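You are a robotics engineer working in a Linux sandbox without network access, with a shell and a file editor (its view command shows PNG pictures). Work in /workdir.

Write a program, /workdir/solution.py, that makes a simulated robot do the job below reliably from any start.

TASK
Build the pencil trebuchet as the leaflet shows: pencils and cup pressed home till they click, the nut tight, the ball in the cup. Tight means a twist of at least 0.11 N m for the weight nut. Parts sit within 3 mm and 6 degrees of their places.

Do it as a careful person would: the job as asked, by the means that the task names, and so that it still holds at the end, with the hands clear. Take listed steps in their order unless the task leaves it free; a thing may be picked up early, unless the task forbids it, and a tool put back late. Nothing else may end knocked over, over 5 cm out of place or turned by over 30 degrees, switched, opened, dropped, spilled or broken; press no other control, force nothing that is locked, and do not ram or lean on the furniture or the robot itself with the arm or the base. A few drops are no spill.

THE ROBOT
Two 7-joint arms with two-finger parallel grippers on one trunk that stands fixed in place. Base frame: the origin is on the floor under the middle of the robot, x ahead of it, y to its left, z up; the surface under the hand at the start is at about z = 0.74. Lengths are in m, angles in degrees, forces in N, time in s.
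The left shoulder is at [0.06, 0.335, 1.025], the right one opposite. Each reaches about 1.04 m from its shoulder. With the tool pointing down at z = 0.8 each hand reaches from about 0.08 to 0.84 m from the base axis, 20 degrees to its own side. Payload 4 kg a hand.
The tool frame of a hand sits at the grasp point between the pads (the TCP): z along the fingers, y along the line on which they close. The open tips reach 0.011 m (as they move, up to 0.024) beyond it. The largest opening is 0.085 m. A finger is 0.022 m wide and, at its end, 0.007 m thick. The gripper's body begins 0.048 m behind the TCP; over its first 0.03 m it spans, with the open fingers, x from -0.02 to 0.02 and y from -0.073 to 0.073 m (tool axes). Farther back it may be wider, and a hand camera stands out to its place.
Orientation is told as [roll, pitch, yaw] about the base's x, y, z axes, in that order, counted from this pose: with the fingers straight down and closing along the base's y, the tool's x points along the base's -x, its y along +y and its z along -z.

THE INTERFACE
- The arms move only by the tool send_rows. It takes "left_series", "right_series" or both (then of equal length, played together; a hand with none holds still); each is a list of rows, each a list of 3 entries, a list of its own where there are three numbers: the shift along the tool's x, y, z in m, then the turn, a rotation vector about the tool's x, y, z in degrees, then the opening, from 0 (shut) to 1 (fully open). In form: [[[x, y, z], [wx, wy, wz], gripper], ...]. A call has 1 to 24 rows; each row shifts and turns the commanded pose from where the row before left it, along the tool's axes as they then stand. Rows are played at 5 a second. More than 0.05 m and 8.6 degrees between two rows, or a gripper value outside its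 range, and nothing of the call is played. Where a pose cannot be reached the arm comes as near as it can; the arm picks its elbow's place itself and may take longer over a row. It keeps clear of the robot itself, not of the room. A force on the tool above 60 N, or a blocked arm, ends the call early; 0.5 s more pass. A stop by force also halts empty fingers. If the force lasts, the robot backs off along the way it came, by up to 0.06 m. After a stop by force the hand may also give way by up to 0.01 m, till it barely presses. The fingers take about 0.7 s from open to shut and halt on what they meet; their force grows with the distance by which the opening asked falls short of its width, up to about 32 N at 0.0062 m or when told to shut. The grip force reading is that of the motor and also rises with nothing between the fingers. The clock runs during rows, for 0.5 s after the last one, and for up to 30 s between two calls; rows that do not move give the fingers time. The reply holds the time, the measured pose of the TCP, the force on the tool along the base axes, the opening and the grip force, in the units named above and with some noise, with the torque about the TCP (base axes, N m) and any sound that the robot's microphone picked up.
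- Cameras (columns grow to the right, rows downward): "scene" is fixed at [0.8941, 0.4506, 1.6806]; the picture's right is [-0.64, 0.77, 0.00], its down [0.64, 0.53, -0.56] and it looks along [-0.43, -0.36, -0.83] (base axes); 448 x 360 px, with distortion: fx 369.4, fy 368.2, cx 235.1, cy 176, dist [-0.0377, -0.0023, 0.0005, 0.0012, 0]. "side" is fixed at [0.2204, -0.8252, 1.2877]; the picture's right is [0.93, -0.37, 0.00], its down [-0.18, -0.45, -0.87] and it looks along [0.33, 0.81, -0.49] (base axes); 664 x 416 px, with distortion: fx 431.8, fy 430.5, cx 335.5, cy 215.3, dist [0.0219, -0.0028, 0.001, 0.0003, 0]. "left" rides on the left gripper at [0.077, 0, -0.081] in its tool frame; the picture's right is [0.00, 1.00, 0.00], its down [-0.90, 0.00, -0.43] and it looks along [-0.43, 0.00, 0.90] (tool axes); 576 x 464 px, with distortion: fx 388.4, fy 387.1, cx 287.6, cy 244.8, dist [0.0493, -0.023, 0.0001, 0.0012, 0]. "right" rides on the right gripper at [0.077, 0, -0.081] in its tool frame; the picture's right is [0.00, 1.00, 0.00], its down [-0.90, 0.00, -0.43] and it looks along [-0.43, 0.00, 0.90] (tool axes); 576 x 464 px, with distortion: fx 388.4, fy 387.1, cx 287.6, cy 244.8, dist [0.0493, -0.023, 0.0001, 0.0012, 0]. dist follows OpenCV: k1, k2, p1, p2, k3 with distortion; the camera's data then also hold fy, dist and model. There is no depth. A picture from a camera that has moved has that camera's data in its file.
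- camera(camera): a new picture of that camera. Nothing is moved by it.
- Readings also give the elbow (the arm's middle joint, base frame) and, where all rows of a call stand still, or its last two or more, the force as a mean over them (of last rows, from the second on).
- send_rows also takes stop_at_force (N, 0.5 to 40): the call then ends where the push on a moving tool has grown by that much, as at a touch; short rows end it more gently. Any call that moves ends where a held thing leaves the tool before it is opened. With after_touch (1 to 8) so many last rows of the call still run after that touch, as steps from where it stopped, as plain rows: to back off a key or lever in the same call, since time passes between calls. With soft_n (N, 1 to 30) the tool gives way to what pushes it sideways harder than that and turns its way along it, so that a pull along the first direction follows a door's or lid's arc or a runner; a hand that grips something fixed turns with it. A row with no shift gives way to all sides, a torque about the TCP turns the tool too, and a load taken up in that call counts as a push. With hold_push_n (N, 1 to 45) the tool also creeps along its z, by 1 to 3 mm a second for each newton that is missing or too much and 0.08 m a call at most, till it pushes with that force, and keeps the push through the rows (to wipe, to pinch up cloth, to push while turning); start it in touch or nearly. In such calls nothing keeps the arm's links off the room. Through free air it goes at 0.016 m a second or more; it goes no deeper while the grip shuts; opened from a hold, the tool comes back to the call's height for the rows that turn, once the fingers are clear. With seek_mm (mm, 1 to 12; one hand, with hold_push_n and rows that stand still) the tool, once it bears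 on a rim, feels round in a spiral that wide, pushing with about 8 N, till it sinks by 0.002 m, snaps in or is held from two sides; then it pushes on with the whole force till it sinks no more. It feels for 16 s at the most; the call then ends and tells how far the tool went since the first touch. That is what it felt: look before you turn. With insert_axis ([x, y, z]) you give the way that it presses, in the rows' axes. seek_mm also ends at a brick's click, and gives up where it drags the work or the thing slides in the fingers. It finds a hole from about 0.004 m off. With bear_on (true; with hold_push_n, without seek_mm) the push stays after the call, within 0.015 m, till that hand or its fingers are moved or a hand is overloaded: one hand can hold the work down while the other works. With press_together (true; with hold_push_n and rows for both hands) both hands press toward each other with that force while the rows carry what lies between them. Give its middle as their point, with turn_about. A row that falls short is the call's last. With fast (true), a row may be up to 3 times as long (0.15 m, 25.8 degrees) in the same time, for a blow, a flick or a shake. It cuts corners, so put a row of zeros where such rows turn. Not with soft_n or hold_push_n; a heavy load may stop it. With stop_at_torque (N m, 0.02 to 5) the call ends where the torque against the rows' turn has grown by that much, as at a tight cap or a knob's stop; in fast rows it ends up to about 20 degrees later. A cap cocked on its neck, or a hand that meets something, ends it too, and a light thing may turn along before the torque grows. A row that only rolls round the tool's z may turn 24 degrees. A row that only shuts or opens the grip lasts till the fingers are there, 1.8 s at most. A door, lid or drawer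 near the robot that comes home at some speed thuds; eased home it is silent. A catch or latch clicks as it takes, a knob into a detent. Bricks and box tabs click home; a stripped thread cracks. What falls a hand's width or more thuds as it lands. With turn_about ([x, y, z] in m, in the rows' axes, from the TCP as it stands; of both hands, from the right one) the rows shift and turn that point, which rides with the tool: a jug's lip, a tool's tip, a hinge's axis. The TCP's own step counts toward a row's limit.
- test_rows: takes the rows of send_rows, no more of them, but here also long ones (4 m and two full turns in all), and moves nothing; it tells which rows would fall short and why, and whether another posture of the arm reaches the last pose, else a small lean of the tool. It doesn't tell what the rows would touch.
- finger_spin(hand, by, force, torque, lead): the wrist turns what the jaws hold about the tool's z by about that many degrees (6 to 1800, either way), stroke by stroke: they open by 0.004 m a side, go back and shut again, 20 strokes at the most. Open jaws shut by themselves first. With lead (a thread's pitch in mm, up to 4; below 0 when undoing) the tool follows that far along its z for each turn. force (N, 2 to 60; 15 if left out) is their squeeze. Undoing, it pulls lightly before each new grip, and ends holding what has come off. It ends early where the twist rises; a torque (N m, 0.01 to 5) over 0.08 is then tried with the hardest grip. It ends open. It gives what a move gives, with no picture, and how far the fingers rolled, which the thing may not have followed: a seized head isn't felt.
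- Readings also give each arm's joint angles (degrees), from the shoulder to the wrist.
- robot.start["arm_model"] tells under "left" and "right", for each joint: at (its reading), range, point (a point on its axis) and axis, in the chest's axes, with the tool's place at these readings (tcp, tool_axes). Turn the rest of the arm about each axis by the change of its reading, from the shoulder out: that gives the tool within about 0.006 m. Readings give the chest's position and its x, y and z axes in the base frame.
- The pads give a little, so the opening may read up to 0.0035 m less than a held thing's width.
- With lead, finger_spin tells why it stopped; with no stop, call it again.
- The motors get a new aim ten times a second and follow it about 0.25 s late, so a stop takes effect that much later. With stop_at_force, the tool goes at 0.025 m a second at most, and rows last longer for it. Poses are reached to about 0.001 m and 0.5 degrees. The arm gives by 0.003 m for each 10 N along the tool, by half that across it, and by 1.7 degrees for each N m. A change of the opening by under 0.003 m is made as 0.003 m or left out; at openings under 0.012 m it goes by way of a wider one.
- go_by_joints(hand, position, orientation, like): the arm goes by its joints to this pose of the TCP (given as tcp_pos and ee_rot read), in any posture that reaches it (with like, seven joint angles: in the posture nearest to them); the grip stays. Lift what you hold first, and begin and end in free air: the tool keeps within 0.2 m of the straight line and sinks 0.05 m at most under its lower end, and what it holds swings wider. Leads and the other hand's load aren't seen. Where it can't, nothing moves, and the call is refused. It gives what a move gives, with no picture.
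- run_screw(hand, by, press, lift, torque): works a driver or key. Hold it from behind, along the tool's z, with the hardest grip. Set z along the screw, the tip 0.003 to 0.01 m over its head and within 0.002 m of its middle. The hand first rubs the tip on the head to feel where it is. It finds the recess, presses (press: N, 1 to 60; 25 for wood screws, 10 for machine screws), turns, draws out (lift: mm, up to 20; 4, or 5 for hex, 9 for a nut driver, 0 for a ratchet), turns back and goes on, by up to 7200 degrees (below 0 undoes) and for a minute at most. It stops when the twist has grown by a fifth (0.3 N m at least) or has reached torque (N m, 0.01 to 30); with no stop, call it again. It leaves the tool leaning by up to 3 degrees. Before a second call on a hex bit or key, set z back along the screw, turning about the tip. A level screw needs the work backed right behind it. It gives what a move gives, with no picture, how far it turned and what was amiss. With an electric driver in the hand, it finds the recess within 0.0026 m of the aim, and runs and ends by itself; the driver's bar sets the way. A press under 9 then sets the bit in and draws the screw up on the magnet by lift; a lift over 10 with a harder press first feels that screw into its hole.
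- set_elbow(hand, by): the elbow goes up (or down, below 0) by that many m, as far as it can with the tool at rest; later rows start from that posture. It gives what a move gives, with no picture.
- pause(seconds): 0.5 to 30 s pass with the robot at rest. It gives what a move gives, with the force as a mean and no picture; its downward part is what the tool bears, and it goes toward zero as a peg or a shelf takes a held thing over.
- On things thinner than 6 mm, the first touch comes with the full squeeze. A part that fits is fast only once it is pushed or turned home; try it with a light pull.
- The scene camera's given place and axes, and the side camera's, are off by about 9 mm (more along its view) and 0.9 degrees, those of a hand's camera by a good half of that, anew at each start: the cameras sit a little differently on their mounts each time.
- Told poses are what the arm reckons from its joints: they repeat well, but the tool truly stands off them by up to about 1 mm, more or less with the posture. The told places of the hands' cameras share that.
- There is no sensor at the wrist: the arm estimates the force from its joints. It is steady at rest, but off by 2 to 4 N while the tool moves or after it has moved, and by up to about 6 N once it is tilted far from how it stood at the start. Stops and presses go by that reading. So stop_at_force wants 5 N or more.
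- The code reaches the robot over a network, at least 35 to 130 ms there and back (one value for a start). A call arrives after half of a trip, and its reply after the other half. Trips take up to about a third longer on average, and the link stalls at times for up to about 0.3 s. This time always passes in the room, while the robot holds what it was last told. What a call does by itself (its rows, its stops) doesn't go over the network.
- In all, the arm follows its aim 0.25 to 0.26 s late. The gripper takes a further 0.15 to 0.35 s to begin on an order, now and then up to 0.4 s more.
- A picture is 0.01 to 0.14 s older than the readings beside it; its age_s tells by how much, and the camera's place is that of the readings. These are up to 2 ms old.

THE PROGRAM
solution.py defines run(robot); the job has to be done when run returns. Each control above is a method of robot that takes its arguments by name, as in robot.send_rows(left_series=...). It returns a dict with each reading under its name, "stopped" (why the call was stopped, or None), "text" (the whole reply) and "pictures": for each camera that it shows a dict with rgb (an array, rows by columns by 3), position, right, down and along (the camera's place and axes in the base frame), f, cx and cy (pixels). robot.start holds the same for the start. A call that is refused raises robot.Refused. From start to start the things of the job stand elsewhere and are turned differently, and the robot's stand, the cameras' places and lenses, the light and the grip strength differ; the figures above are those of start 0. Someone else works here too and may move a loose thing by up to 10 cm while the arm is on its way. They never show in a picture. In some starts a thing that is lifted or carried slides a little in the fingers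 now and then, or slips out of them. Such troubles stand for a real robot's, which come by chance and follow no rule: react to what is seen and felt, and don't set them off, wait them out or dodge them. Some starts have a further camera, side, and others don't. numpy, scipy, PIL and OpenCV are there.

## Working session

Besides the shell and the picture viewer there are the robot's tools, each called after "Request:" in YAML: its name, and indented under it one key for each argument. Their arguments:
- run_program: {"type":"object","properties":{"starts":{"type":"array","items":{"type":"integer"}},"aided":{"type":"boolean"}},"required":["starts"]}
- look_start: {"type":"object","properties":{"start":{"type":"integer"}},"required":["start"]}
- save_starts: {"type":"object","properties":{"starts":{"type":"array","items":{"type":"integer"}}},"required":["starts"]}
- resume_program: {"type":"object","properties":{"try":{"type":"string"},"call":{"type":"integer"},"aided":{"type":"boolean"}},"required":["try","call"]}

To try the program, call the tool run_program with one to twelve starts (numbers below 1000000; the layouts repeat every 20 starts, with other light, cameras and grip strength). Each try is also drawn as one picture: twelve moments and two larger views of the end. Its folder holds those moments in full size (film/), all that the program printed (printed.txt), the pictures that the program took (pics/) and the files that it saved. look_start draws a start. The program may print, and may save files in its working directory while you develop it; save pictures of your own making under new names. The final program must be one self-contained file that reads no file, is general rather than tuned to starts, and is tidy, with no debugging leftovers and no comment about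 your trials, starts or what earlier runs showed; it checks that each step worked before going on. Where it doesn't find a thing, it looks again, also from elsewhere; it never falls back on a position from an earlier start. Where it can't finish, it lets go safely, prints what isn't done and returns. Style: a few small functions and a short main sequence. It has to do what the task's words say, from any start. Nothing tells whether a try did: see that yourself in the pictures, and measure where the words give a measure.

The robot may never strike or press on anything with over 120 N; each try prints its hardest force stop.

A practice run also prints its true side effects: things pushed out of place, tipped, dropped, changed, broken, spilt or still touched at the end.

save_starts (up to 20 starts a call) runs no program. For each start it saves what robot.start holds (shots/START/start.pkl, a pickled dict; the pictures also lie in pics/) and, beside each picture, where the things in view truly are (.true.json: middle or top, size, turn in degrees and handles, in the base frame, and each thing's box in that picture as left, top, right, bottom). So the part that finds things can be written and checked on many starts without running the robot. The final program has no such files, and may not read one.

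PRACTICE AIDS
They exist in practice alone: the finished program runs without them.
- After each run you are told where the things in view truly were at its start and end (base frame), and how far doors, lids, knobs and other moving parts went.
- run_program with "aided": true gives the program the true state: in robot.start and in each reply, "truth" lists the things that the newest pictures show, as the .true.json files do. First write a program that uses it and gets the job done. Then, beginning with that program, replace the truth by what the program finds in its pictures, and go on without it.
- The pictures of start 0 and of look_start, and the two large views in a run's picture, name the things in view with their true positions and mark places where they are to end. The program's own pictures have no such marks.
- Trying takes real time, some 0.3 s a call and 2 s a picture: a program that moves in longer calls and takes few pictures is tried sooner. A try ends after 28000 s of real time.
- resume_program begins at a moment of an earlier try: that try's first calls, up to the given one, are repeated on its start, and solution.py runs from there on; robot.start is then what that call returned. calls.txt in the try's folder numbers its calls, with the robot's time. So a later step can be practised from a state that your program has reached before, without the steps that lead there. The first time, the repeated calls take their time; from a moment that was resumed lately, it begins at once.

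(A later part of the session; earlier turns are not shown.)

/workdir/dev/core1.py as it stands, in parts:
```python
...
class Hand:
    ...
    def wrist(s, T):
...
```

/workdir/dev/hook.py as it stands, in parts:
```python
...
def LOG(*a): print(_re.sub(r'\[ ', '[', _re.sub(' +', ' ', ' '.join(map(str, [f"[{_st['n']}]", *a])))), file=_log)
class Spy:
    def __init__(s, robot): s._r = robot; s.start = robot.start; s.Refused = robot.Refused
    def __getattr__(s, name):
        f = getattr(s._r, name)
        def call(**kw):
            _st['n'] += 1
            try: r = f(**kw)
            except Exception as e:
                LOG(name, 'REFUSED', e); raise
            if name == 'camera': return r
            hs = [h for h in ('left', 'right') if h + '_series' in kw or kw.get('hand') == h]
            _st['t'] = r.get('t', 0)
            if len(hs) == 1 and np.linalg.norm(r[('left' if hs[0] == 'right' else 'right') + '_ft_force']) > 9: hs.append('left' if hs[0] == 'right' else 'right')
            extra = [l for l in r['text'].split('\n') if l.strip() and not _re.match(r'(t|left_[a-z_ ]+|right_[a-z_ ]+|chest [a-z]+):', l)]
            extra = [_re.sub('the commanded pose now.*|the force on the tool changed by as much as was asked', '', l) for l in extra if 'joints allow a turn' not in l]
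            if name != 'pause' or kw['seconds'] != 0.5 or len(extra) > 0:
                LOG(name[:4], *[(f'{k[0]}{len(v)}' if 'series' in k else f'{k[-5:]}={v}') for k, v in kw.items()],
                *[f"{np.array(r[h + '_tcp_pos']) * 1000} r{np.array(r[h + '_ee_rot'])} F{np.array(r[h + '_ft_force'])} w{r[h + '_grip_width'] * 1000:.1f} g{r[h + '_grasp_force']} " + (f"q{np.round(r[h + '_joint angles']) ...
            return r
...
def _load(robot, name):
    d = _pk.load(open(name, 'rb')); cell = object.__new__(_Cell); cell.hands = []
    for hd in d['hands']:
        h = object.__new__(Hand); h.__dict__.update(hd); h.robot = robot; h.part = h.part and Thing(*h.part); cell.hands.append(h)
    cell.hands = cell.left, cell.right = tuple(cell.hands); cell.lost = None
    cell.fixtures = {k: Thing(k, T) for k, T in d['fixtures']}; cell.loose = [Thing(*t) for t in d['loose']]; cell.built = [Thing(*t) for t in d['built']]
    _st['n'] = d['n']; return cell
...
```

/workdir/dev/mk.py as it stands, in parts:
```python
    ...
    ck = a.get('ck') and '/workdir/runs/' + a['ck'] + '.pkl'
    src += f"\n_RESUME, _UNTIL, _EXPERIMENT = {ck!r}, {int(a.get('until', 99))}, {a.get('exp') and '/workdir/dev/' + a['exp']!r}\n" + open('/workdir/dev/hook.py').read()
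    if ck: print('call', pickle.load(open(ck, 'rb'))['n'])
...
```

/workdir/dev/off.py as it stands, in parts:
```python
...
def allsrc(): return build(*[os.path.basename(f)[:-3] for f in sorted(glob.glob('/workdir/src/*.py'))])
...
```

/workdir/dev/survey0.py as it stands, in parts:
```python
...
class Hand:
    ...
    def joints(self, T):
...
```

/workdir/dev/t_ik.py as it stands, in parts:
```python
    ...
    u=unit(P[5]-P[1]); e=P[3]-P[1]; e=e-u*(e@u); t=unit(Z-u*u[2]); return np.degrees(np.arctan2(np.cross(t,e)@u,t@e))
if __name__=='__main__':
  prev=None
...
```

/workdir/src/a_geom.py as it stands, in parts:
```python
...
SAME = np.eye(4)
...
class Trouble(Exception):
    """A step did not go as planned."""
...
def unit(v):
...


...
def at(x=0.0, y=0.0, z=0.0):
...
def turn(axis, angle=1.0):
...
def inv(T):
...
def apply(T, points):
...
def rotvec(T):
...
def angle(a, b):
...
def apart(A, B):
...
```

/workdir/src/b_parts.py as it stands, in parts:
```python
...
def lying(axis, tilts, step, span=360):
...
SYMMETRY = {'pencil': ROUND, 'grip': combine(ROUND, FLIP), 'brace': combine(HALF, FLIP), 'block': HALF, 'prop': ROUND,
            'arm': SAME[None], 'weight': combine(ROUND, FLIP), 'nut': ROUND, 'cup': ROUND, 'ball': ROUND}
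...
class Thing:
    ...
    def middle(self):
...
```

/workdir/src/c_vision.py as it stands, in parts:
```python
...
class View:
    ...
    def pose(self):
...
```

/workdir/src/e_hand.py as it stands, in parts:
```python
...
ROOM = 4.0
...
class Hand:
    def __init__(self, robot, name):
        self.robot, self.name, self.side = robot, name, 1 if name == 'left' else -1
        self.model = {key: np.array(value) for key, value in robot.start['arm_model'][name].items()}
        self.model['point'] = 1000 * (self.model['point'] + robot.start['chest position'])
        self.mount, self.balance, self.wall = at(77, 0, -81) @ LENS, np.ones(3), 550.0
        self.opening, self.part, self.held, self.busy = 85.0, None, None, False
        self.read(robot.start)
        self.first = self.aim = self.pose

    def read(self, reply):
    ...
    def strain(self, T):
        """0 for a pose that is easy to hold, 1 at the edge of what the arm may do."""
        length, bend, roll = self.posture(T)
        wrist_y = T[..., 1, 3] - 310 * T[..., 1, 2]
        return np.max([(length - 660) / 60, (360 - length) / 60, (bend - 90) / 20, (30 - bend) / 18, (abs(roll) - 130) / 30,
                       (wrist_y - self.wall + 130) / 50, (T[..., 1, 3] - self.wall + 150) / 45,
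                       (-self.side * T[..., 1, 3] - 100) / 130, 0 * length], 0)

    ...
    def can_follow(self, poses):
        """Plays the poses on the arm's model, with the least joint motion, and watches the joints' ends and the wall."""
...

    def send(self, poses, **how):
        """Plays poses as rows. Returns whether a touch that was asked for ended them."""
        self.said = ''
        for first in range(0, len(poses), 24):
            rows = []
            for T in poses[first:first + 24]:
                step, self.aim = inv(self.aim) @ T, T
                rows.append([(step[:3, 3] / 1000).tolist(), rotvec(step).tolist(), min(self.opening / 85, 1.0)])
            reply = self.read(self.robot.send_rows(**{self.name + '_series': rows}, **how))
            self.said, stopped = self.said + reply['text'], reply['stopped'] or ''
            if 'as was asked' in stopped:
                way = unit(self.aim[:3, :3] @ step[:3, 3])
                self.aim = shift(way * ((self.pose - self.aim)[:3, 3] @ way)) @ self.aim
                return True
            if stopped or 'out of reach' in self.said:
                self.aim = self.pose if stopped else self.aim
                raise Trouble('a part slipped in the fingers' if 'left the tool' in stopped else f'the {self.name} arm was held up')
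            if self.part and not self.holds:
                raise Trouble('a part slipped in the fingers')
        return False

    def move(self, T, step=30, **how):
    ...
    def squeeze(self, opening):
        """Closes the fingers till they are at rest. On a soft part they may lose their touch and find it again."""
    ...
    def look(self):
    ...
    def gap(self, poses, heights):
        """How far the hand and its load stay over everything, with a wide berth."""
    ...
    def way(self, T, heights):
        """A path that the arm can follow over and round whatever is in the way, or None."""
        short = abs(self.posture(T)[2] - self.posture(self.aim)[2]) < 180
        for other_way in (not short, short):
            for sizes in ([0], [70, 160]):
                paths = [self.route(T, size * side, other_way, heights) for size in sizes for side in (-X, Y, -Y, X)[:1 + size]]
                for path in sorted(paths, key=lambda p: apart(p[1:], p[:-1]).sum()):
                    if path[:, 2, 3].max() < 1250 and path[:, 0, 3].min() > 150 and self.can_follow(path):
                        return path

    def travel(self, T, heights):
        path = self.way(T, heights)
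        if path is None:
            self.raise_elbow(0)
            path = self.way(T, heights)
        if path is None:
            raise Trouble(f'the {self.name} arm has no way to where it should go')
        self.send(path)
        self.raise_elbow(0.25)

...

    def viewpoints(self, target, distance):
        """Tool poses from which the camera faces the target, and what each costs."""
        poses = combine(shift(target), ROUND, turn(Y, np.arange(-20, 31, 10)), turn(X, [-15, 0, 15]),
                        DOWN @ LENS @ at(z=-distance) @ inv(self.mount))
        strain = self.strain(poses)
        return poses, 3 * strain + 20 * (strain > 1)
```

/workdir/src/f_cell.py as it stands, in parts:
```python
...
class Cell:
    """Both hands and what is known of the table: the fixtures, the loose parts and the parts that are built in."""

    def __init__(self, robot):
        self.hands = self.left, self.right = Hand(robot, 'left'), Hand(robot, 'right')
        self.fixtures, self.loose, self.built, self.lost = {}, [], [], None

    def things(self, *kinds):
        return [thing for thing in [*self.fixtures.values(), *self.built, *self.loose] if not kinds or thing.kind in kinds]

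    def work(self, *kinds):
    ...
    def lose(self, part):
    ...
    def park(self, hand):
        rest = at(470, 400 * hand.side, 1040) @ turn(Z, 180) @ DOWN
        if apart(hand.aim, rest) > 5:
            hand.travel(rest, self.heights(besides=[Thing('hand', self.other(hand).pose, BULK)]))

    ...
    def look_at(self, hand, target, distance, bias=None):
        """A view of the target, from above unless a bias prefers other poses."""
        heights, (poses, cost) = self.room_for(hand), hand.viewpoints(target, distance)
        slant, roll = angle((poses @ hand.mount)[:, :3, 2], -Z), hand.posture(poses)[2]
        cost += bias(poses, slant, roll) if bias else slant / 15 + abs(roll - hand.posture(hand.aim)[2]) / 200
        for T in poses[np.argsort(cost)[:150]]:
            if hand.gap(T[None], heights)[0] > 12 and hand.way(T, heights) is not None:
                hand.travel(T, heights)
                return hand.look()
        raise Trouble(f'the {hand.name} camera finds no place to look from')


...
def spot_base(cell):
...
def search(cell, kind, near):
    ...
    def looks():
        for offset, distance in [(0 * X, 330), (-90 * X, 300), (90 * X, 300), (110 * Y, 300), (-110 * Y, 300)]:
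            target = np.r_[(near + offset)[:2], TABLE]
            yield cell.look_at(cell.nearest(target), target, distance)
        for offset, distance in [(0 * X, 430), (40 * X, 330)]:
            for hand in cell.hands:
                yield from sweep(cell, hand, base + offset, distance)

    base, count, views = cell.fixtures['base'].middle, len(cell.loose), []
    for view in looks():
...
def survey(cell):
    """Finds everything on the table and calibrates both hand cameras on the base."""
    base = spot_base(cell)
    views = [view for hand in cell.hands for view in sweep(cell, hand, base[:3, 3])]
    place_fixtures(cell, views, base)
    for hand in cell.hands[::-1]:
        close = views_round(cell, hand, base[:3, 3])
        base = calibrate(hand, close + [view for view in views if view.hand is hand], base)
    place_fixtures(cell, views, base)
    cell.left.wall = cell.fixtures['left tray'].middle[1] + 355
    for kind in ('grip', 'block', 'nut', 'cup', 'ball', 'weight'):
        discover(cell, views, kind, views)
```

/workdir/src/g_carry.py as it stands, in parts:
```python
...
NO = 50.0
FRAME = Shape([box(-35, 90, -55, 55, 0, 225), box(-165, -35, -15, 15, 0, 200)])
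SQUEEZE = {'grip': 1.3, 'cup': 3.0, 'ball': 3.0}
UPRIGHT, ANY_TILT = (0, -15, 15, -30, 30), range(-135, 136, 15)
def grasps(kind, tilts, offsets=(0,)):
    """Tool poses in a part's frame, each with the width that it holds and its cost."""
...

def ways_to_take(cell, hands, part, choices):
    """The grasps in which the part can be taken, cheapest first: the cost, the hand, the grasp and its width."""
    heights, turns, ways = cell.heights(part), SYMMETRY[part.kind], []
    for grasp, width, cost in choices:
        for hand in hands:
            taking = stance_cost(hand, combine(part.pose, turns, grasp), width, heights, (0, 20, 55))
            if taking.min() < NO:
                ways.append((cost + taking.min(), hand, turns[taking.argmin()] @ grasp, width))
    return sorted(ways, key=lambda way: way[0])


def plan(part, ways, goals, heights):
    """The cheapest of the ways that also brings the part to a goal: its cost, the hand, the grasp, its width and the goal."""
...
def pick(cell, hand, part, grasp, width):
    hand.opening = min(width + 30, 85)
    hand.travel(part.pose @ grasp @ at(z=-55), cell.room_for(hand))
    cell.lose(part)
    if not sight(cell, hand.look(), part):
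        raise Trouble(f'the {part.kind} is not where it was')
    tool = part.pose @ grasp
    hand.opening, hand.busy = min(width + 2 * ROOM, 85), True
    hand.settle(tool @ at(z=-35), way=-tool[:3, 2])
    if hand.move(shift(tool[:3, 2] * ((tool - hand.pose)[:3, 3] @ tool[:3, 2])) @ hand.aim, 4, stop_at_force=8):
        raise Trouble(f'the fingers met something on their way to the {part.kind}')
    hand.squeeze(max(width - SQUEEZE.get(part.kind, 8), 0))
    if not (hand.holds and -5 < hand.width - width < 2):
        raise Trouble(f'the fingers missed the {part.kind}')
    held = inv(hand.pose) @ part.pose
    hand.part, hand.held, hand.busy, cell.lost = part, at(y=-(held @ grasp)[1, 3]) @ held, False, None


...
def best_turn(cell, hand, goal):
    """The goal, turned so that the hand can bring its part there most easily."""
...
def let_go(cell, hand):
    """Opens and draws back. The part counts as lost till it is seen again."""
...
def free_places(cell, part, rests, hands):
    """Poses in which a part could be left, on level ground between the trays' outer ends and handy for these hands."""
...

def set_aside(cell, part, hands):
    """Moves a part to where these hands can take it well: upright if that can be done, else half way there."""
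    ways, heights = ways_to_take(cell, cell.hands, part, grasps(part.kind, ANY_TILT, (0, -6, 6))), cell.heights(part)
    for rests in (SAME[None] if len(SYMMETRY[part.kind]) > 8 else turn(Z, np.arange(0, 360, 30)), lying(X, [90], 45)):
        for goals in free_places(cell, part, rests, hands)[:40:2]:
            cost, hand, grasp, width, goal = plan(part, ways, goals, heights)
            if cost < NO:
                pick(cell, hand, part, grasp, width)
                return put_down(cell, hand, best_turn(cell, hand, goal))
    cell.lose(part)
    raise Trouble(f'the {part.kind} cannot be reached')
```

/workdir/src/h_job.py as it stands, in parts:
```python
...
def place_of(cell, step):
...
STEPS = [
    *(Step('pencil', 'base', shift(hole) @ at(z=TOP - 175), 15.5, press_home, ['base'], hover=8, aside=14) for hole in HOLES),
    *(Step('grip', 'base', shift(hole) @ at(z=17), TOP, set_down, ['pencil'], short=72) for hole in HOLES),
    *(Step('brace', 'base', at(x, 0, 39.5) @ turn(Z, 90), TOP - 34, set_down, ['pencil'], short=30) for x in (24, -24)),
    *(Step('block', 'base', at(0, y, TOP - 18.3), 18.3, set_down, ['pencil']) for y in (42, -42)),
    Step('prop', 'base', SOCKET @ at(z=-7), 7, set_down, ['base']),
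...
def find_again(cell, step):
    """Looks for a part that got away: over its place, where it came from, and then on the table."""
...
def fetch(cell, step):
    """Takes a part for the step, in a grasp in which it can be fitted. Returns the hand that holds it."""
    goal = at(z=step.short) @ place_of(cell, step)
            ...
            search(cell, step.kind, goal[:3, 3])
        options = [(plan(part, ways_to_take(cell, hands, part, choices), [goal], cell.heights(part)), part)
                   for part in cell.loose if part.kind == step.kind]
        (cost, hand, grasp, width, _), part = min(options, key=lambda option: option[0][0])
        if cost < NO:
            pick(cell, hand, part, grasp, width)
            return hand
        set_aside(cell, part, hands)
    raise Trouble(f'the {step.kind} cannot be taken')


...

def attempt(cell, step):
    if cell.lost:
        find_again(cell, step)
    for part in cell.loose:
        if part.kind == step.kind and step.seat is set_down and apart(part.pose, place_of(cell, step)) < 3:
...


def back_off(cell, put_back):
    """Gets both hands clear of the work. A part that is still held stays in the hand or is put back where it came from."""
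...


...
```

```bash
cd /workdir; cat > dev/ed.py <<'EOF'
def sub(p, *pairs):
    p='/workdir/'+p; s=open(p).read()
    for a,b in zip(pairs[::2],pairs[1::2]):
        assert s.count(a)==1,(p,a,s.count(a)); s=s.replace(a,b)
    open(p,'w').write(s)
def span(p, a, b, new):
    p='/workdir/'+p; s=open(p).read(); i=s.index(a); j=s.index(b,i) if b else len(s)
    open(p,'w').write(s[:i]+new+s[j:])
EOF
cd dev; python3 - <<'EOF'
from ed import *
sub('src/e_hand.py',
"        self.opening, self.part, self.held, self.busy = 85.0, None, None, False\n",
"        self.opening, self.part, self.held, self.ready, self.busy, self.shunned = 85.0, None, None, False, False, []\n",
"""        wrist_y = T[..., 1, 3] - 310 * T[..., 1, 2]
""","""        wrist = T[..., :3, 3] - 310 * T[..., :3, 2]
        shunned = sum((apart(T, pose) < 90) & (np.sum(T[..., :3, :3] * pose[:3, :3], (-1, -2)) > 2.85) for pose in self.shunned)
""",
"(wrist_y - self.wall + 130) / 50","(wrist[..., 1] - self.wall + 130) / 50",
"(-self.side * T[..., 1, 3] - 100) / 130, 0 * length], 0)","(-self.side * T[..., 1, 3] - 100) / 130, (240 - wrist[..., 0]) / 110, 0 * length], 0) + 0.9 * shunned",
"""    def send(self, poses, **how):
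        \"\"\"Plays poses as rows. Returns whether a touch that was asked for ended them.\"\"\"
        self.said = ''
        for first in range(0, len(poses), 24):
            rows = []
            for T in poses[first:first + 24]:
                step, self.aim = inv(self.aim) @ T, T
                rows.append([(step[:3, 3] / 1000).tolist(), rotvec(step).tolist(), min(self.opening / 85, 1.0)])
            reply = self.read(self.robot.send_rows(**{self.name + '_series': rows}, **how))
            self.said, stopped = self.said + reply['text'], reply['stopped'] or ''
            if 'as was asked' in stopped:
                way = unit(self.aim[:3, :3] @ step[:3, 3])
""","""    def rows(self, poses):
        steps = inv(np.array([self.aim, *poses[:-1]])) @ np.array(poses)
        return {self.name + '_series': [[(T[:3, 3] / 1000).tolist(), rotvec(T).tolist(), min(self.opening / 85, 1.0)] for T in steps]}

    def in_reach(self, path):
        with suppress(self.robot.Refused):
            return 'short' not in self.robot.test_rows(**self.rows(path[::-(len(path) // 24 + 1)][::-1]))['text']

    def send(self, poses, **how):
        \"\"\"Plays poses as rows. Returns whether a touch that was asked for ended them.\"\"\"
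        self.said, way = '', unit((poses[-1] - self.aim)[:3, 3])
        for batch in (poses[first:first + 24] for first in range(0, len(poses), 24)):
            reply = self.read(self.robot.send_rows(**self.rows(batch), **how))
            self.aim, self.said, stopped = batch[-1], self.said + reply['text'], reply['stopped'] or ''
            if 'as was asked' in stopped:
""",
"and self.can_follow(path):","and self.can_follow(path) and self.in_reach(path):")
span('src/e_hand.py','    def travel(','    def viewpoints','''    def travel(self, goals, heights):
        """Goes to the first of the goals to which there is a way, from a fresh posture if need be."""
        goals = np.reshape(goals, (-1, 4, 4))
        path = self.first_way(goals[:10], heights)
        if path is None:
            self.unwind()
            path = self.first_way(goals[:60], heights)
        if path is None:
            self.shunned += [goals[0]] * 2
            raise Trouble(f'the {self.name} arm has no way to where it should go')
        self.send(path)
        if abs(np.prod(np.sin(np.radians(self.joints[1:3])))) > 0.25:
            self.read(self.robot.set_elbow(hand=self.name, by=0.1))

    def first_way(self, goals, heights):
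        return next((path for path in (self.way(T, heights) for T in goals) if path is not None), None)

    def unwind(self):
        """Rises over everything and goes to the resting place, with the elbow on top and the joints far from their ends."""
        height = 1070 + (self.pose[2, 3] - apply(self.part.pose, self.part.shape.points)[:, 2].min() if self.part else 0)
        if self.aim[2, 3] < height:
            self.move(at(z=height - self.aim[2, 3]) @ self.aim)
        with suppress(self.robot.Refused):
            self.read(self.robot.go_by_joints(hand=self.name, position=[0.47, 0.4 * self.side, height / 1000], orientation=[0, 0, 180],
                                              like=[25 * self.side, 17, 25 * self.side, 85, -8 * self.side, 80, 0]))
            self.aim = self.pose

''')
sub('src/f_cell.py',
"""        for T in poses[np.argsort(cost)[:150]]:
            if hand.gap(T[None], heights)[0] > 12 and hand.way(T, heights) is not None:
                hand.travel(T, heights)
                return hand.look()
        raise Trouble(f'the {hand.name} camera finds no place to look from')
""","""        poses = poses[np.argsort(cost)[:150]]
        hand.travel(poses[np.argsort(hand.gap(poses, heights) <= 12, kind='stable')], heights)
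        return hand.look()
""",
"        if apart(hand.aim, rest) > 5:","        if apart(hand.aim, rest) > 40:",
"""    base = spot_base(cell)
""","""    for hand in cell.hands:
        hand.unwind()
    base = spot_base(cell)
""")
sub('src/g_carry.py',"'grip': 1.3","'grip': 2.0",
'''def ways_to_take(cell, hands, part, choices):
    """The grasps in which the part can be taken, cheapest first: the cost, the hand, the grasp and its width."""
    heights, turns, ways = cell.heights(part), SYMMETRY[part.kind], []
''','''def ways_to_take(hands, part, choices, heights):
    """The grasps in which the part can be taken, cheapest first: the cost, the hand, the grasp and its width."""
    turns, ways = SYMMETRY[part.kind], []
''',
"""    hand.opening, hand.busy = min(width + 2 * ROOM, 85), True
""","""    hand.opening, hand.busy, hand.ready = min(width + 2 * ROOM, 85), True, False
    hand.shunned.append(tool)
""",
"""    held = inv(hand.pose) @ part.pose
""","""    hand.shunned.pop()
    held = inv(hand.pose) @ part.pose
""")
span('src/g_carry.py','def set_aside',None,'''def set_aside(cell, part, hands):
    """Moves a part to where these hands can take it well: upright if that can be done, else half way there."""
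    heights = cell.heights(part)
    ways = ways_to_take(cell.hands, part, grasps(part.kind, ANY_TILT, (0, -6, 6)), heights)
    upright = SAME[None] if len(SYMMETRY[part.kind]) > 8 else turn(Z, np.arange(0, 360, 30))
    for rests, tilts in [(upright, (0,)), (lying(X, [90], 45), (-45, 45))]:
        options = []
        for goal in (goal for goals in free_places(cell, part, rests, hands)[:60:3] for goal in goals):
            onward = ways_to_take(hands, Thing(part.kind, goal), grasps(part.kind, tilts), heights) if len(options) < 12 else []
            option = plan(part, ways, [goal], heights) if onward else (NO,)
            if option[0] < NO:
                options.append((option[0] + onward[0][0], *option[1:]))
        if options:
            _, hand, grasp, width, goal = min(options, key=lambda option: option[0])
            pick(cell, hand, part, grasp, width)
            return put_down(cell, hand, best_turn(cell, hand, goal))
    cell.lose(part)
    raise Trouble(f'the {part.kind} cannot be reached')
''')
sub('src/h_job.py',
"""        options = [(plan(part, ways_to_take(cell, hands, part, choices), [goal], cell.heights(part)), part)
                   for part in cell.loose if part.kind == step.kind]
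""","""        maps = [(part, cell.heights(part)) for part in cell.loose if part.kind == step.kind]
        options = [(plan(part, ways_to_take(hands, part, choices, heights), [goal], heights), part) for part, heights in maps]
""",
"""            pick(cell, hand, part, grasp, width)
            return hand
""","""            pick(cell, hand, part, grasp, width)
            hand.ready = True
            return hand
""",
"""    if cell.lost:
        find_again(cell, step)
""","""    put_back(cell)
    if cell.lost:
        find_again(cell, step)
""",
"""def attempt(""","""def put_back(cell):
    \"\"\"Returns a part that is held in no fit way to where it came from.\"\"\"
    for hand in cell.hands:
        if hand.part and not hand.ready:
            put_down(cell, hand, hand.part.origin)


def attempt(""")
span('src/h_job.py','def back_off',None,'''def back_off(cell):
    """Gets both hands clear of the work. A part that is still held stays in the hand."""
    for hand in sorted(cell.hands, key=lambda hand: not hand.part):
        with suppress(Trouble):
            if hand.part:
                hand.squeeze(hand.opening)
            if hand.part and hand.holds:
                hand.move(at(z=12) @ hand.aim, 3, stop_at_force=15)
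            elif hand.part or hand.busy:
                let_go(cell, hand)


def do_step(cell, step):
    """Tries till the part is in. After every third try it is taken anew."""
    for hand in cell.hands:
        hand.shunned = []
    for count in range(1, 10):
        try:
            return attempt(cell, step)
        except (Trouble, cell.left.robot.Refused) as trouble:
            print(f'Try {count} with the {step.kind}: {trouble}.')
            back_off(cell)
            for hand in cell.hands:
                hand.ready &= count % 3 > 0
    raise Trouble(f'the {step.kind} could not be fitted')


def run(robot):
    cv2.setNumThreads(1)
    cell, todo = Cell(robot), list(STEPS)
    try:
        survey(cell)
        while todo:
            do_step(cell, todo[0])
            todo.pop(0)
    except Trouble as trouble:
        print(f'Stopped, as {trouble}. Not fitted: {", ".join(step.kind for step in todo)}.')
    with suppress(Trouble):
        put_back(cell)
    for hand in cell.hands:
        with suppress(Trouble):
            cell.park(hand)
''')
sub('dev/hook.py',"            if name == 'camera': return r\n","            if name == 'camera': return r\n            if name == 'test_rows':\n                if 'short' in r['text']: LOG('test', r['text'][:150])\n                return r\n",
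"h.robot = robot; h.part","h.robot = robot; h.ready, h.shunned = False, []; h.part")
EOF
cat > t_plan.py <<'EOF'
"""t_plan.py run ck : plan for the step offline"""
from off import *
import sys,time
S=allsrc(); np.set_printoptions(suppress=True,precision=1,linewidth=200)
def load(run,i):
    d=pickle.load(open(glob.glob(f'/workdir/runs/{run}*/ck{i:02d}.pkl')[0],'rb')); cell=object.__new__(S.Cell); cell.hands=[]
    for hd in d['hands']:
        h=object.__new__(S.Hand); h.__dict__.update(hd); h.part=None; h.ready,h.shunned=False,[]; cell.hands.append(h)
    cell.hands=cell.left,cell.right=tuple(cell.hands); cell.lost=None
    cell.fixtures={k:S.Thing(k,T) for k,T in d['fixtures']}; cell.loose=[S.Thing(*t) for t in d['loose']]; cell.built=[S.Thing(*t) for t in d['built']]
    return cell
def slant(T): return round(float(S.angle(T[:3,2],-S.Z)))
def pick(cell,hand,part,grasp,width):
    T=part.pose@grasp; cell.loose.remove(part); hand.part,hand.held,hand.width=part,S.inv(grasp),width
    out.append(f"{hand.name[0]}{slant(T)}({hand.strain(T):.1f})" + (f"@{part.middle[:2].round()}" if slant(T)>20 or hand.strain(T)>.6 else ''))
def put_down(cell,hand,goal):
    T=goal@S.inv(hand.held); p=hand.part; p.pose=goal; hand.part=None; cell.loose.append(p); out.append(f">{slant(T)}({hand.strain(T):.1f}){p.middle[:2].round()}t{S.angle(goal[:3,2],S.Z):.0f}")
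S.pick,S.put_down=pick,put_down; S.Cell.room_for=lambda c,h:c.heights()
def nosearch(*a): raise S.Trouble('missing')
S.search=nosearch
def play(cell,i0):
    global out
    for step in S.STEPS[i0:]:
        out=[]; t=time.time()
        try:
            h=S.fetch(cell,step); g=S.best_turn(cell,h,S.at(z=step.short)@S.place_of(cell,step)); T=g@S.inv(h.held); out.append(f">>{slant(T)}({h.strain(T):.1f})"); h.part=None
            odd=len(out)>2 or '@' in out[0] or h.strain(T)>.6
        except S.Trouble as e: out.append('!!! '+str(e)); odd=True
        cell.built.append(S.Thing(step.kind,S.place_of(cell,step)))
        if odd: print('  ',step.kind,*out,f'{time.time()-t:.0f}s')
if __name__=='__main__':
    for run in sys.argv[1:]: print(run); play(load(run,0),0)
EOF
python3 t_plan.py 024_start20 027_start42 027_start43 027_start44 018_start25 018_start27
```

```text
024_start20
   cup r13(0.0) >15(0.0)[380. -98.]t0 l0(0.0) >>0(0.0) 1s
027_start42
   brace l30(0.5)@[332. 328.] >30(0.0)[255.  90.]t0 r0(0.0) >>0(0.0) 1s
   block l30(0.0)@[253. 232.] >>30(0.0) 0s
   block l11(0.0) >15(0.0)[255.  90.]t90 r30(0.5)@[255.  90.] >60(1.0)[275.  90.]t0 r0(0.0) >>0(0.0) 4s
   weight r33(0.0)@[ 254. -427.] >>30(0.0) 0s
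   cup r15(0.3) >0(0.0)[535. -90.]t0 l0(0.0) >>0(0.0) 1s
027_start43
   pencil l0(0.0) >>0(0.7) 0s
   grip l31(0.7)@[697. 305.] >60(0.4)[ 400. -114.]t0 r0(0.0) >>0(0.0) 1s
   block l15(0.7)@[796. 284.] >>15(0.0) 0s
   cup r2(0.0) >0(0.0)[400. -34.]t0 l0(0.0) >>0(0.0) 1s
027_start44
   grip l30(0.0)@[246. 440.] >>30(0.0) 0s
   grip l30(0.0)@[263. 361.] >>30(0.4) 0s
   brace l0(0.6)@[369. 377.] >>0(0.0) 0s
   brace l30(0.5)@[314. 375.] >30(0.0)[251.  72.]t0 r0(0.0) >>0(0.0) 1s
   block r11(0.9)@[234. 218.] >>0(0.0) 0s
   nut r30(0.0)@[ 257. -248.] >>30(0.0) 0s
   cup r3(0.4) >0(0.0)[531. -48.]t0 l0(0.0) >>0(0.0) 1s
018_start25
   grip r1(0.6)@[262. 179.] >>0(0.0) 0s
   brace !!! the brace cannot be reached 1s
   cup r3(0.5) >0(0.0)[520. -48.]t0 l0(0.0) >>0(0.0) 1s
   ball r1(0.5) >>0(0.9) 0s
018_start27
   grip l1(0.7)@[723. 119.] >>0(0.0) 0s
   grip l1(0.0) >0(0.0)[450. 143.]t0 l0(0.0) >>0(0.1) 1s
   nut r1(0.7)@[ 735. -178.] >>0(0.0) 0s
   cup r14(0.0) >15(0.0)[410. -97.]t0 l0(0.0) >>0(0.0) 1s
```

```bash
cd /workdir; ls; ls runs 2>/dev/null | tail; wc -l src/*.py; cat src/a_geom.py src/b_parts.py
```

```text
dev
pics
runs
shots
solution.py
src
start0
022_start20
023_start20
024_start20
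025_start20
026_start20
027_start41
027_start42
027_start43
027_start44
029_start41
  166 src/a_geom.py
   72 src/b_parts.py
  178 src/c_vision.py
  115 src/d_find.py
  222 src/e_hand.py
  154 src/f_cell.py
  165 src/g_carry.py
  239 src/h_job.py
 1311 total
"""Builds the pencil trebuchet with two arms and their hand cameras.

Every part is a small solid model. Its pose comes from fitting the model's edges to pictures, and the
same models make the height map on which grasps and paths are planned. Lengths are in mm, angles in degrees.
"""
from collections import namedtuple
from contextlib import suppress
from functools import lru_cache

import cv2
import numpy as np
from scipy.optimize import least_squares
from scipy.spatial.transform import Rotation

X, Y, Z = np.eye(3)
SAME = np.eye(4)
TABLE = 740.0


class Trouble(Exception):
    """A step did not go as planned."""


# ---------------------------------------------------------------- poses

def unit(v):
    return v / (np.linalg.norm(v, axis=-1, keepdims=True) + 1e-12)


def shift(p):
    T = np.tile(SAME, np.shape(p)[:-1] + (1, 1))
    T[..., :3, 3] = p
    return T


def at(x=0.0, y=0.0, z=0.0):
    return shift([x, y, z])


def turn(axis, angle=1.0):
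    v = np.multiply.outer(np.asarray(angle, float), axis)
    T = shift(0 * v)
    T[..., :3, :3] = Rotation.from_rotvec(v.reshape(-1, 3), degrees=True).as_matrix().reshape(v.shape + (3,))
    return T


def nudge(v):
    T = shift(v[:3])
    T[:3, :3] = cv2.Rodrigues(np.radians(v[3:6]))[0]
    return T


def inv(T):
    return np.linalg.inv(T)


def apply(T, points):
    return points @ np.swapaxes(T[..., :3, :3], -1, -2) + (T[..., None, :3, 3] if T.ndim > 2 else T[:3, 3])


def rotvec(T):
    return Rotation.from_matrix(T[..., :3, :3]).as_rotvec(degrees=True)


def angle(a, b):
    return np.degrees(np.arccos(np.clip(np.sum(a * b, -1), -1, 1)))


def apart(A, B):
    return np.linalg.norm(A[..., :3, 3] - B[..., :3, 3], axis=-1)


def combine(*families):
    """Every product of one pose from each family."""
    poses = SAME[None]
    for family in families:
        poses = (poses[:, None] @ np.reshape(family, (-1, 4, 4))).reshape(-1, 4, 4)
    return poses


# ---------------------------------------------------------------- solid models

class Solid:
    """A convex body: an anticlockwise outline, scaled at a row of heights."""

    def __init__(self, outline, profile, T=SAME):
        outline = np.array(outline, float)
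        V = np.array([apply(T, np.c_[outline * k, np.full(len(outline), z)]) for k, z in profile])
        W = np.roll(V, -1, 1)
        side = unit(np.cross(W[:-1] - V[:-1], V[1:] - V[:-1]))
        cap = np.broadcast_to(T[:3, 2], side[:1].shape)
        N = np.concatenate([-cap, side, cap])
        planes = np.dstack([N, -np.sum(N * np.concatenate([V[:1], V]), 2)])
        self.planes = np.vstack([planes[0, :1], *planes[1:-1], planes[-1, :1]])
        self.corners = V.reshape(-1, 3)
        a, b = np.vstack([*V, *V[:-1]]), np.vstack([*W, *V[1:]])
        n1, n2 = np.vstack([*N[:-1], *np.roll(side, 1, 1)]), np.vstack([*N[1:], *side])
        count = np.ceil(np.linalg.norm(b - a, axis=1) ** 0.75 / 1.6).astype(int)
        i = np.repeat(np.arange(len(a)), count)
        t = np.concatenate([(np.arange(c) + 0.5) / c for c in count])[:, None]
        self.edges = np.stack([a[i] + t * (b - a)[i], unit(b - a)[i], n1[i], n2[i]], 1)

    def depth(self, points):
        return points @ self.planes[:, :3].T + self.planes[:, 3]


def circle(n=24):
    a = np.arange(n) * 2 * np.pi / n
    return np.c_[np.cos(a), np.sin(a)]


def lathe(*profile, T=SAME):
    return Solid(circle() * 1.006, profile, T)


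def rod(r, z0, z1, T=SAME):
    return lathe((r, z0), (r, z1), T=T)


def prism(outline, z0, z1, T=SAME):
    return Solid(outline, [(1, z0), (1, z1)], T)


def box(x0, x1, y0, y1, z0, z1, T=SAME):
    return prism([(x0, y0), (x1, y0), (x1, y1), (x0, y1)], z0, z1, T)


def rim(r, T):
    """The edge of a hole in a face that looks along z."""
    c = np.c_[circle(), np.zeros(24)]
    up = np.tile(T[:3, 2], (24, 1))
    return np.stack([apply(T, c * r), np.cross(up, c @ T[:3, :3].T), up, 0 * up], 1)


class Shape:
    """Solids and hole rims. Each edge sample holds its place, its direction and the normals of its two faces."""

    def __init__(self, solids, rims=()):
        self.solids = solids
        bare = []
        for solid in solids:
            edges = solid.edges
            for other in solids:
                if other is not solid:
                    edges = edges[other.depth(edges[:, 0]).max(1) > 0.01]
            bare.append(edges)
        self.edges = np.concatenate(bare + list(rims))
        self.points = self.edges[:, 0]
        self.middle = (self.points.min(0) + self.points.max(0)) / 2
        self.radius = np.linalg.norm(self.points - self.middle, axis=1).max()

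    def hides(self, points, eye, grow=-0.15):
        hidden = np.zeros(len(points), bool)
        for solid in self.solids:
            a, b = solid.depth(points) - grow, solid.depth(eye) - grow
            t = a / (a - b + 1e-12)
            hidden |= ~((a > 0) & (b > 0)).any(1) & (np.where(a > 0, t, 0).max(1) < np.where(b > 0, t, 1).min(1))
        return hidden

    def contour(self, eye):
        """The edge samples that show from the eye."""
        P, _, n1, n2 = self.edges.transpose(1, 0, 2)
        f1, f2 = np.sum(n1 * (eye - P), 1) > 0, np.sum(n2 * (eye - P), 1) > 0
        edges = self.edges[(f1 != f2) | (f1 & (np.sum(n1 * n2, 1) < 0.88))]
        sunk = ~edges[:, 3].any(1)
        return edges[~self.hides(edges[:, 0] + 3 * unit(eye - edges[:, 0]) * sunk[:, None], eye)]


# ---------------------------------------------------------------- the things of the job

HOLES = np.array([[24.0 * i, 42 * j, 0] for i in (-1, 1) for j in (-1, 1)])
SOCKET, STUD, PEG = at(70), at(70), at(-149)
ACROSS = turn(X, 90)
RACK = [at(115, y) for y in (-78, -26, 26, 78)]
PEAK = [(4, 25.4), (19.6, 25.4), (11, 38.5), (7.5, 38.5), (4, 31.6)]

FLIP, HALF, ROUND = turn(X, [0, 180]), turn(Z, [0, 180]), turn(Z, np.arange(0, 360, 15))

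SHAPES = {
    'base': Shape([box(-125, 125, -70, 70, -20.3, 0)], [rim(4.2, shift(h - Z)) for h in HOLES] + [rim(14.6, SOCKET)]),
    'left tray': Shape([box(-150, 150, -110, 110, -9, 0), box(100, 130, -100, 100, 0, 26)]
                       + [rod(3.4, 0, 11.4, at(-65) @ slot) for slot in RACK]
                       + [box(-84.5, 6, y - 4, y + 4, 0, 8.4) for y in (5, 55)]),
    'right tray': Shape([box(-150, 150, -110, 110, -9, 0), box(55, 65, 43, 75, 0, 11), box(-65, -55, 43, 75, 0, 15),
                         rod(10.5, 0, 4, at(-95, -5)), rod(17.3, 0, 4.3, at(110, -70))]),
    'leaflet': Shape([box(0, 297, -210, 210, -2, 0, at(z=5) @ turn(Y, -60))]),
    'pencil': Shape([rod(3.55, 0, 156.3), rod(3.7, 156.3, 167.2), rod(3.3, 167.2, 174.2)]),
    'grip': Shape([rod(7.9, -17, 17)], [rim(4.5, side @ at(z=17)) for side in FLIP]),
    'brace': Shape([box(-55, 55, -10, 10, -5.5, 5.5)], [rim(4.4, side @ at(x, 0, 4.4)) for side in FLIP for x in (-42, 42)]),
    'block': Shape([box(-35, 35, -9, 9, 0, 25.4)] + [prism(PEAK, -9, 9, side @ ACROSS) for side in HALF],
                   [rim(5.7, at(x) @ FLIP[1]) for x in (-24, 24)]),
    'prop': Shape([lathe((13.8, 0), (13.8, 10), (7.6, 14.2)), rod(5.6, 14.2, 157), lathe((6.1, 157), (8.8, 163), (8.8, 171))]),
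    'arm': Shape([box(-20, 89.8, -8.8, 8.8, -5.8, 5.8), box(-158, -20, -5.8, 5.8, -2.6, 2.6), rod(3.3, -55, 55, ACROSS),
                  rod(6.9, 26.9, 31.1, ACROSS), rod(6.9, -31.1, -26.9, ACROSS),
                  rod(17, 5.8, 9.3, STUD), lathe((3, 9.3), (3, 52.7), (2, 53.9), T=STUD), rod(2.8, 2.6, 7.7, PEG)]),
    'weight': Shape([rod(16.7, -4.5, 4.5)], [rim(3.6, side @ at(z=3.4)) for side in FLIP]),
    'nut': Shape([rod(6.8, 0, 5), rod(12.9, 5, 13.7)], [rim(3.4, at(z=13.2)), rim(3.4, FLIP[1])]),
    'cup': Shape([rod(7, 0, 6.8), rod(14.9, 6.8, 20.1)], [rim(13.4, at(z=20.1))]),
    'ball': Shape([lathe(*[(11 * np.cos(a), 11 * np.sin(a)) for a in np.radians(np.arange(-80, 81, 20))])]),
}

# Ranges of hue and of saturation (%), once the picture is balanced on the base's wood.
COLOURS = {'pencil': (70, 165, 25, 100), 'grip': (18, 35, 58, 100), 'brace': (38, 56, 14, 36), 'block': (200, 235, 35, 100),
           'prop': (-10, 20, 35, 100), 'arm': (33, 43, 26, 45), 'weight': (-60, 300, 0, 18), 'nut': (43, 58, 38, 100),
           'cup': (43, 58, 42, 100), 'ball': (34, 45, 39, 60)}


def lying(axis, tilts, step, span=360):
    return combine(turn(Z, np.arange(0, span, step)), turn(axis, tilts))


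# The ways in which a loose part may rest.
RESTS = {'pencil': lying(X, [90], 4), 'prop': np.r_[[SAME], lying(X, [88], 4)], 'arm': lying(X, [0], 4),
         'grip': np.r_[[SAME], lying(X, [60, 90], 15)], 'brace': lying(X, [0, 90], 6, 180),
         'block': lying(X, [-90, -45, 0, 45, 90], 8, 180), 'weight': np.r_[[SAME], lying(X, [25], 45)],
         'nut': np.r_[FLIP, lying(X, [25, 90], 30)], 'cup': np.r_[FLIP, lying(X, [25, 90], 30)], 'ball': SAME[None]}


COUNTS = {'pencil': 4, 'prop': 1, 'arm': 1, 'brace': 2, 'grip': 4, 'block': 2, 'nut': 1, 'cup': 1, 'weight': 3, 'ball': 1}

# The turns that leave a part the same.
SYMMETRY = {'pencil': ROUND, 'grip': combine(ROUND, FLIP), 'brace': combine(HALF, FLIP), 'block': HALF, 'prop': ROUND,
            'arm': SAME[None], 'weight': combine(ROUND, FLIP), 'nut': ROUND, 'cup': ROUND, 'ball': ROUND}

# Where the pads may meet a part (they close along y), its width there, and how far the tips may reach past that point.
HOLDS = {'pencil': [(at(z=158), 7.2, [16, 2.5, 0.5])], 'grip': [(at(z=12), 15.8, [9, 5, 2]), (SAME, 15.8, [10, 6])], 'brace': [(SAME, 20, [6, 3])],
         'block': [(at(z=14), 18, [9, 4, 0]), (at(z=13) @ turn(Z, 90), 70, [9, 5, 2])], 'prop': [(at(z=167), 17.6, [16, 7, 4])],
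         'arm': [(at(x) @ side, 17.6, [6, 3]) for x in (22, 36) for side in HALF], 'weight': [(SAME, 33.4, [2.5, 0.5, -1])],
         'nut': [(at(z=9.5), 26, [5, 2.5, 0.5])], 'cup': [(at(z=13.5), 29.8, [6, 2])], 'ball': [(SAME, 22, [4])]}


class Thing:
    def __init__(self, kind, pose, shape=None):
        self.kind, self.pose, self.origin, self.shape = kind, pose, pose, shape or SHAPES[kind]

    @property
    def middle(self):
        return apply(self.pose, self.shape.middle)
```

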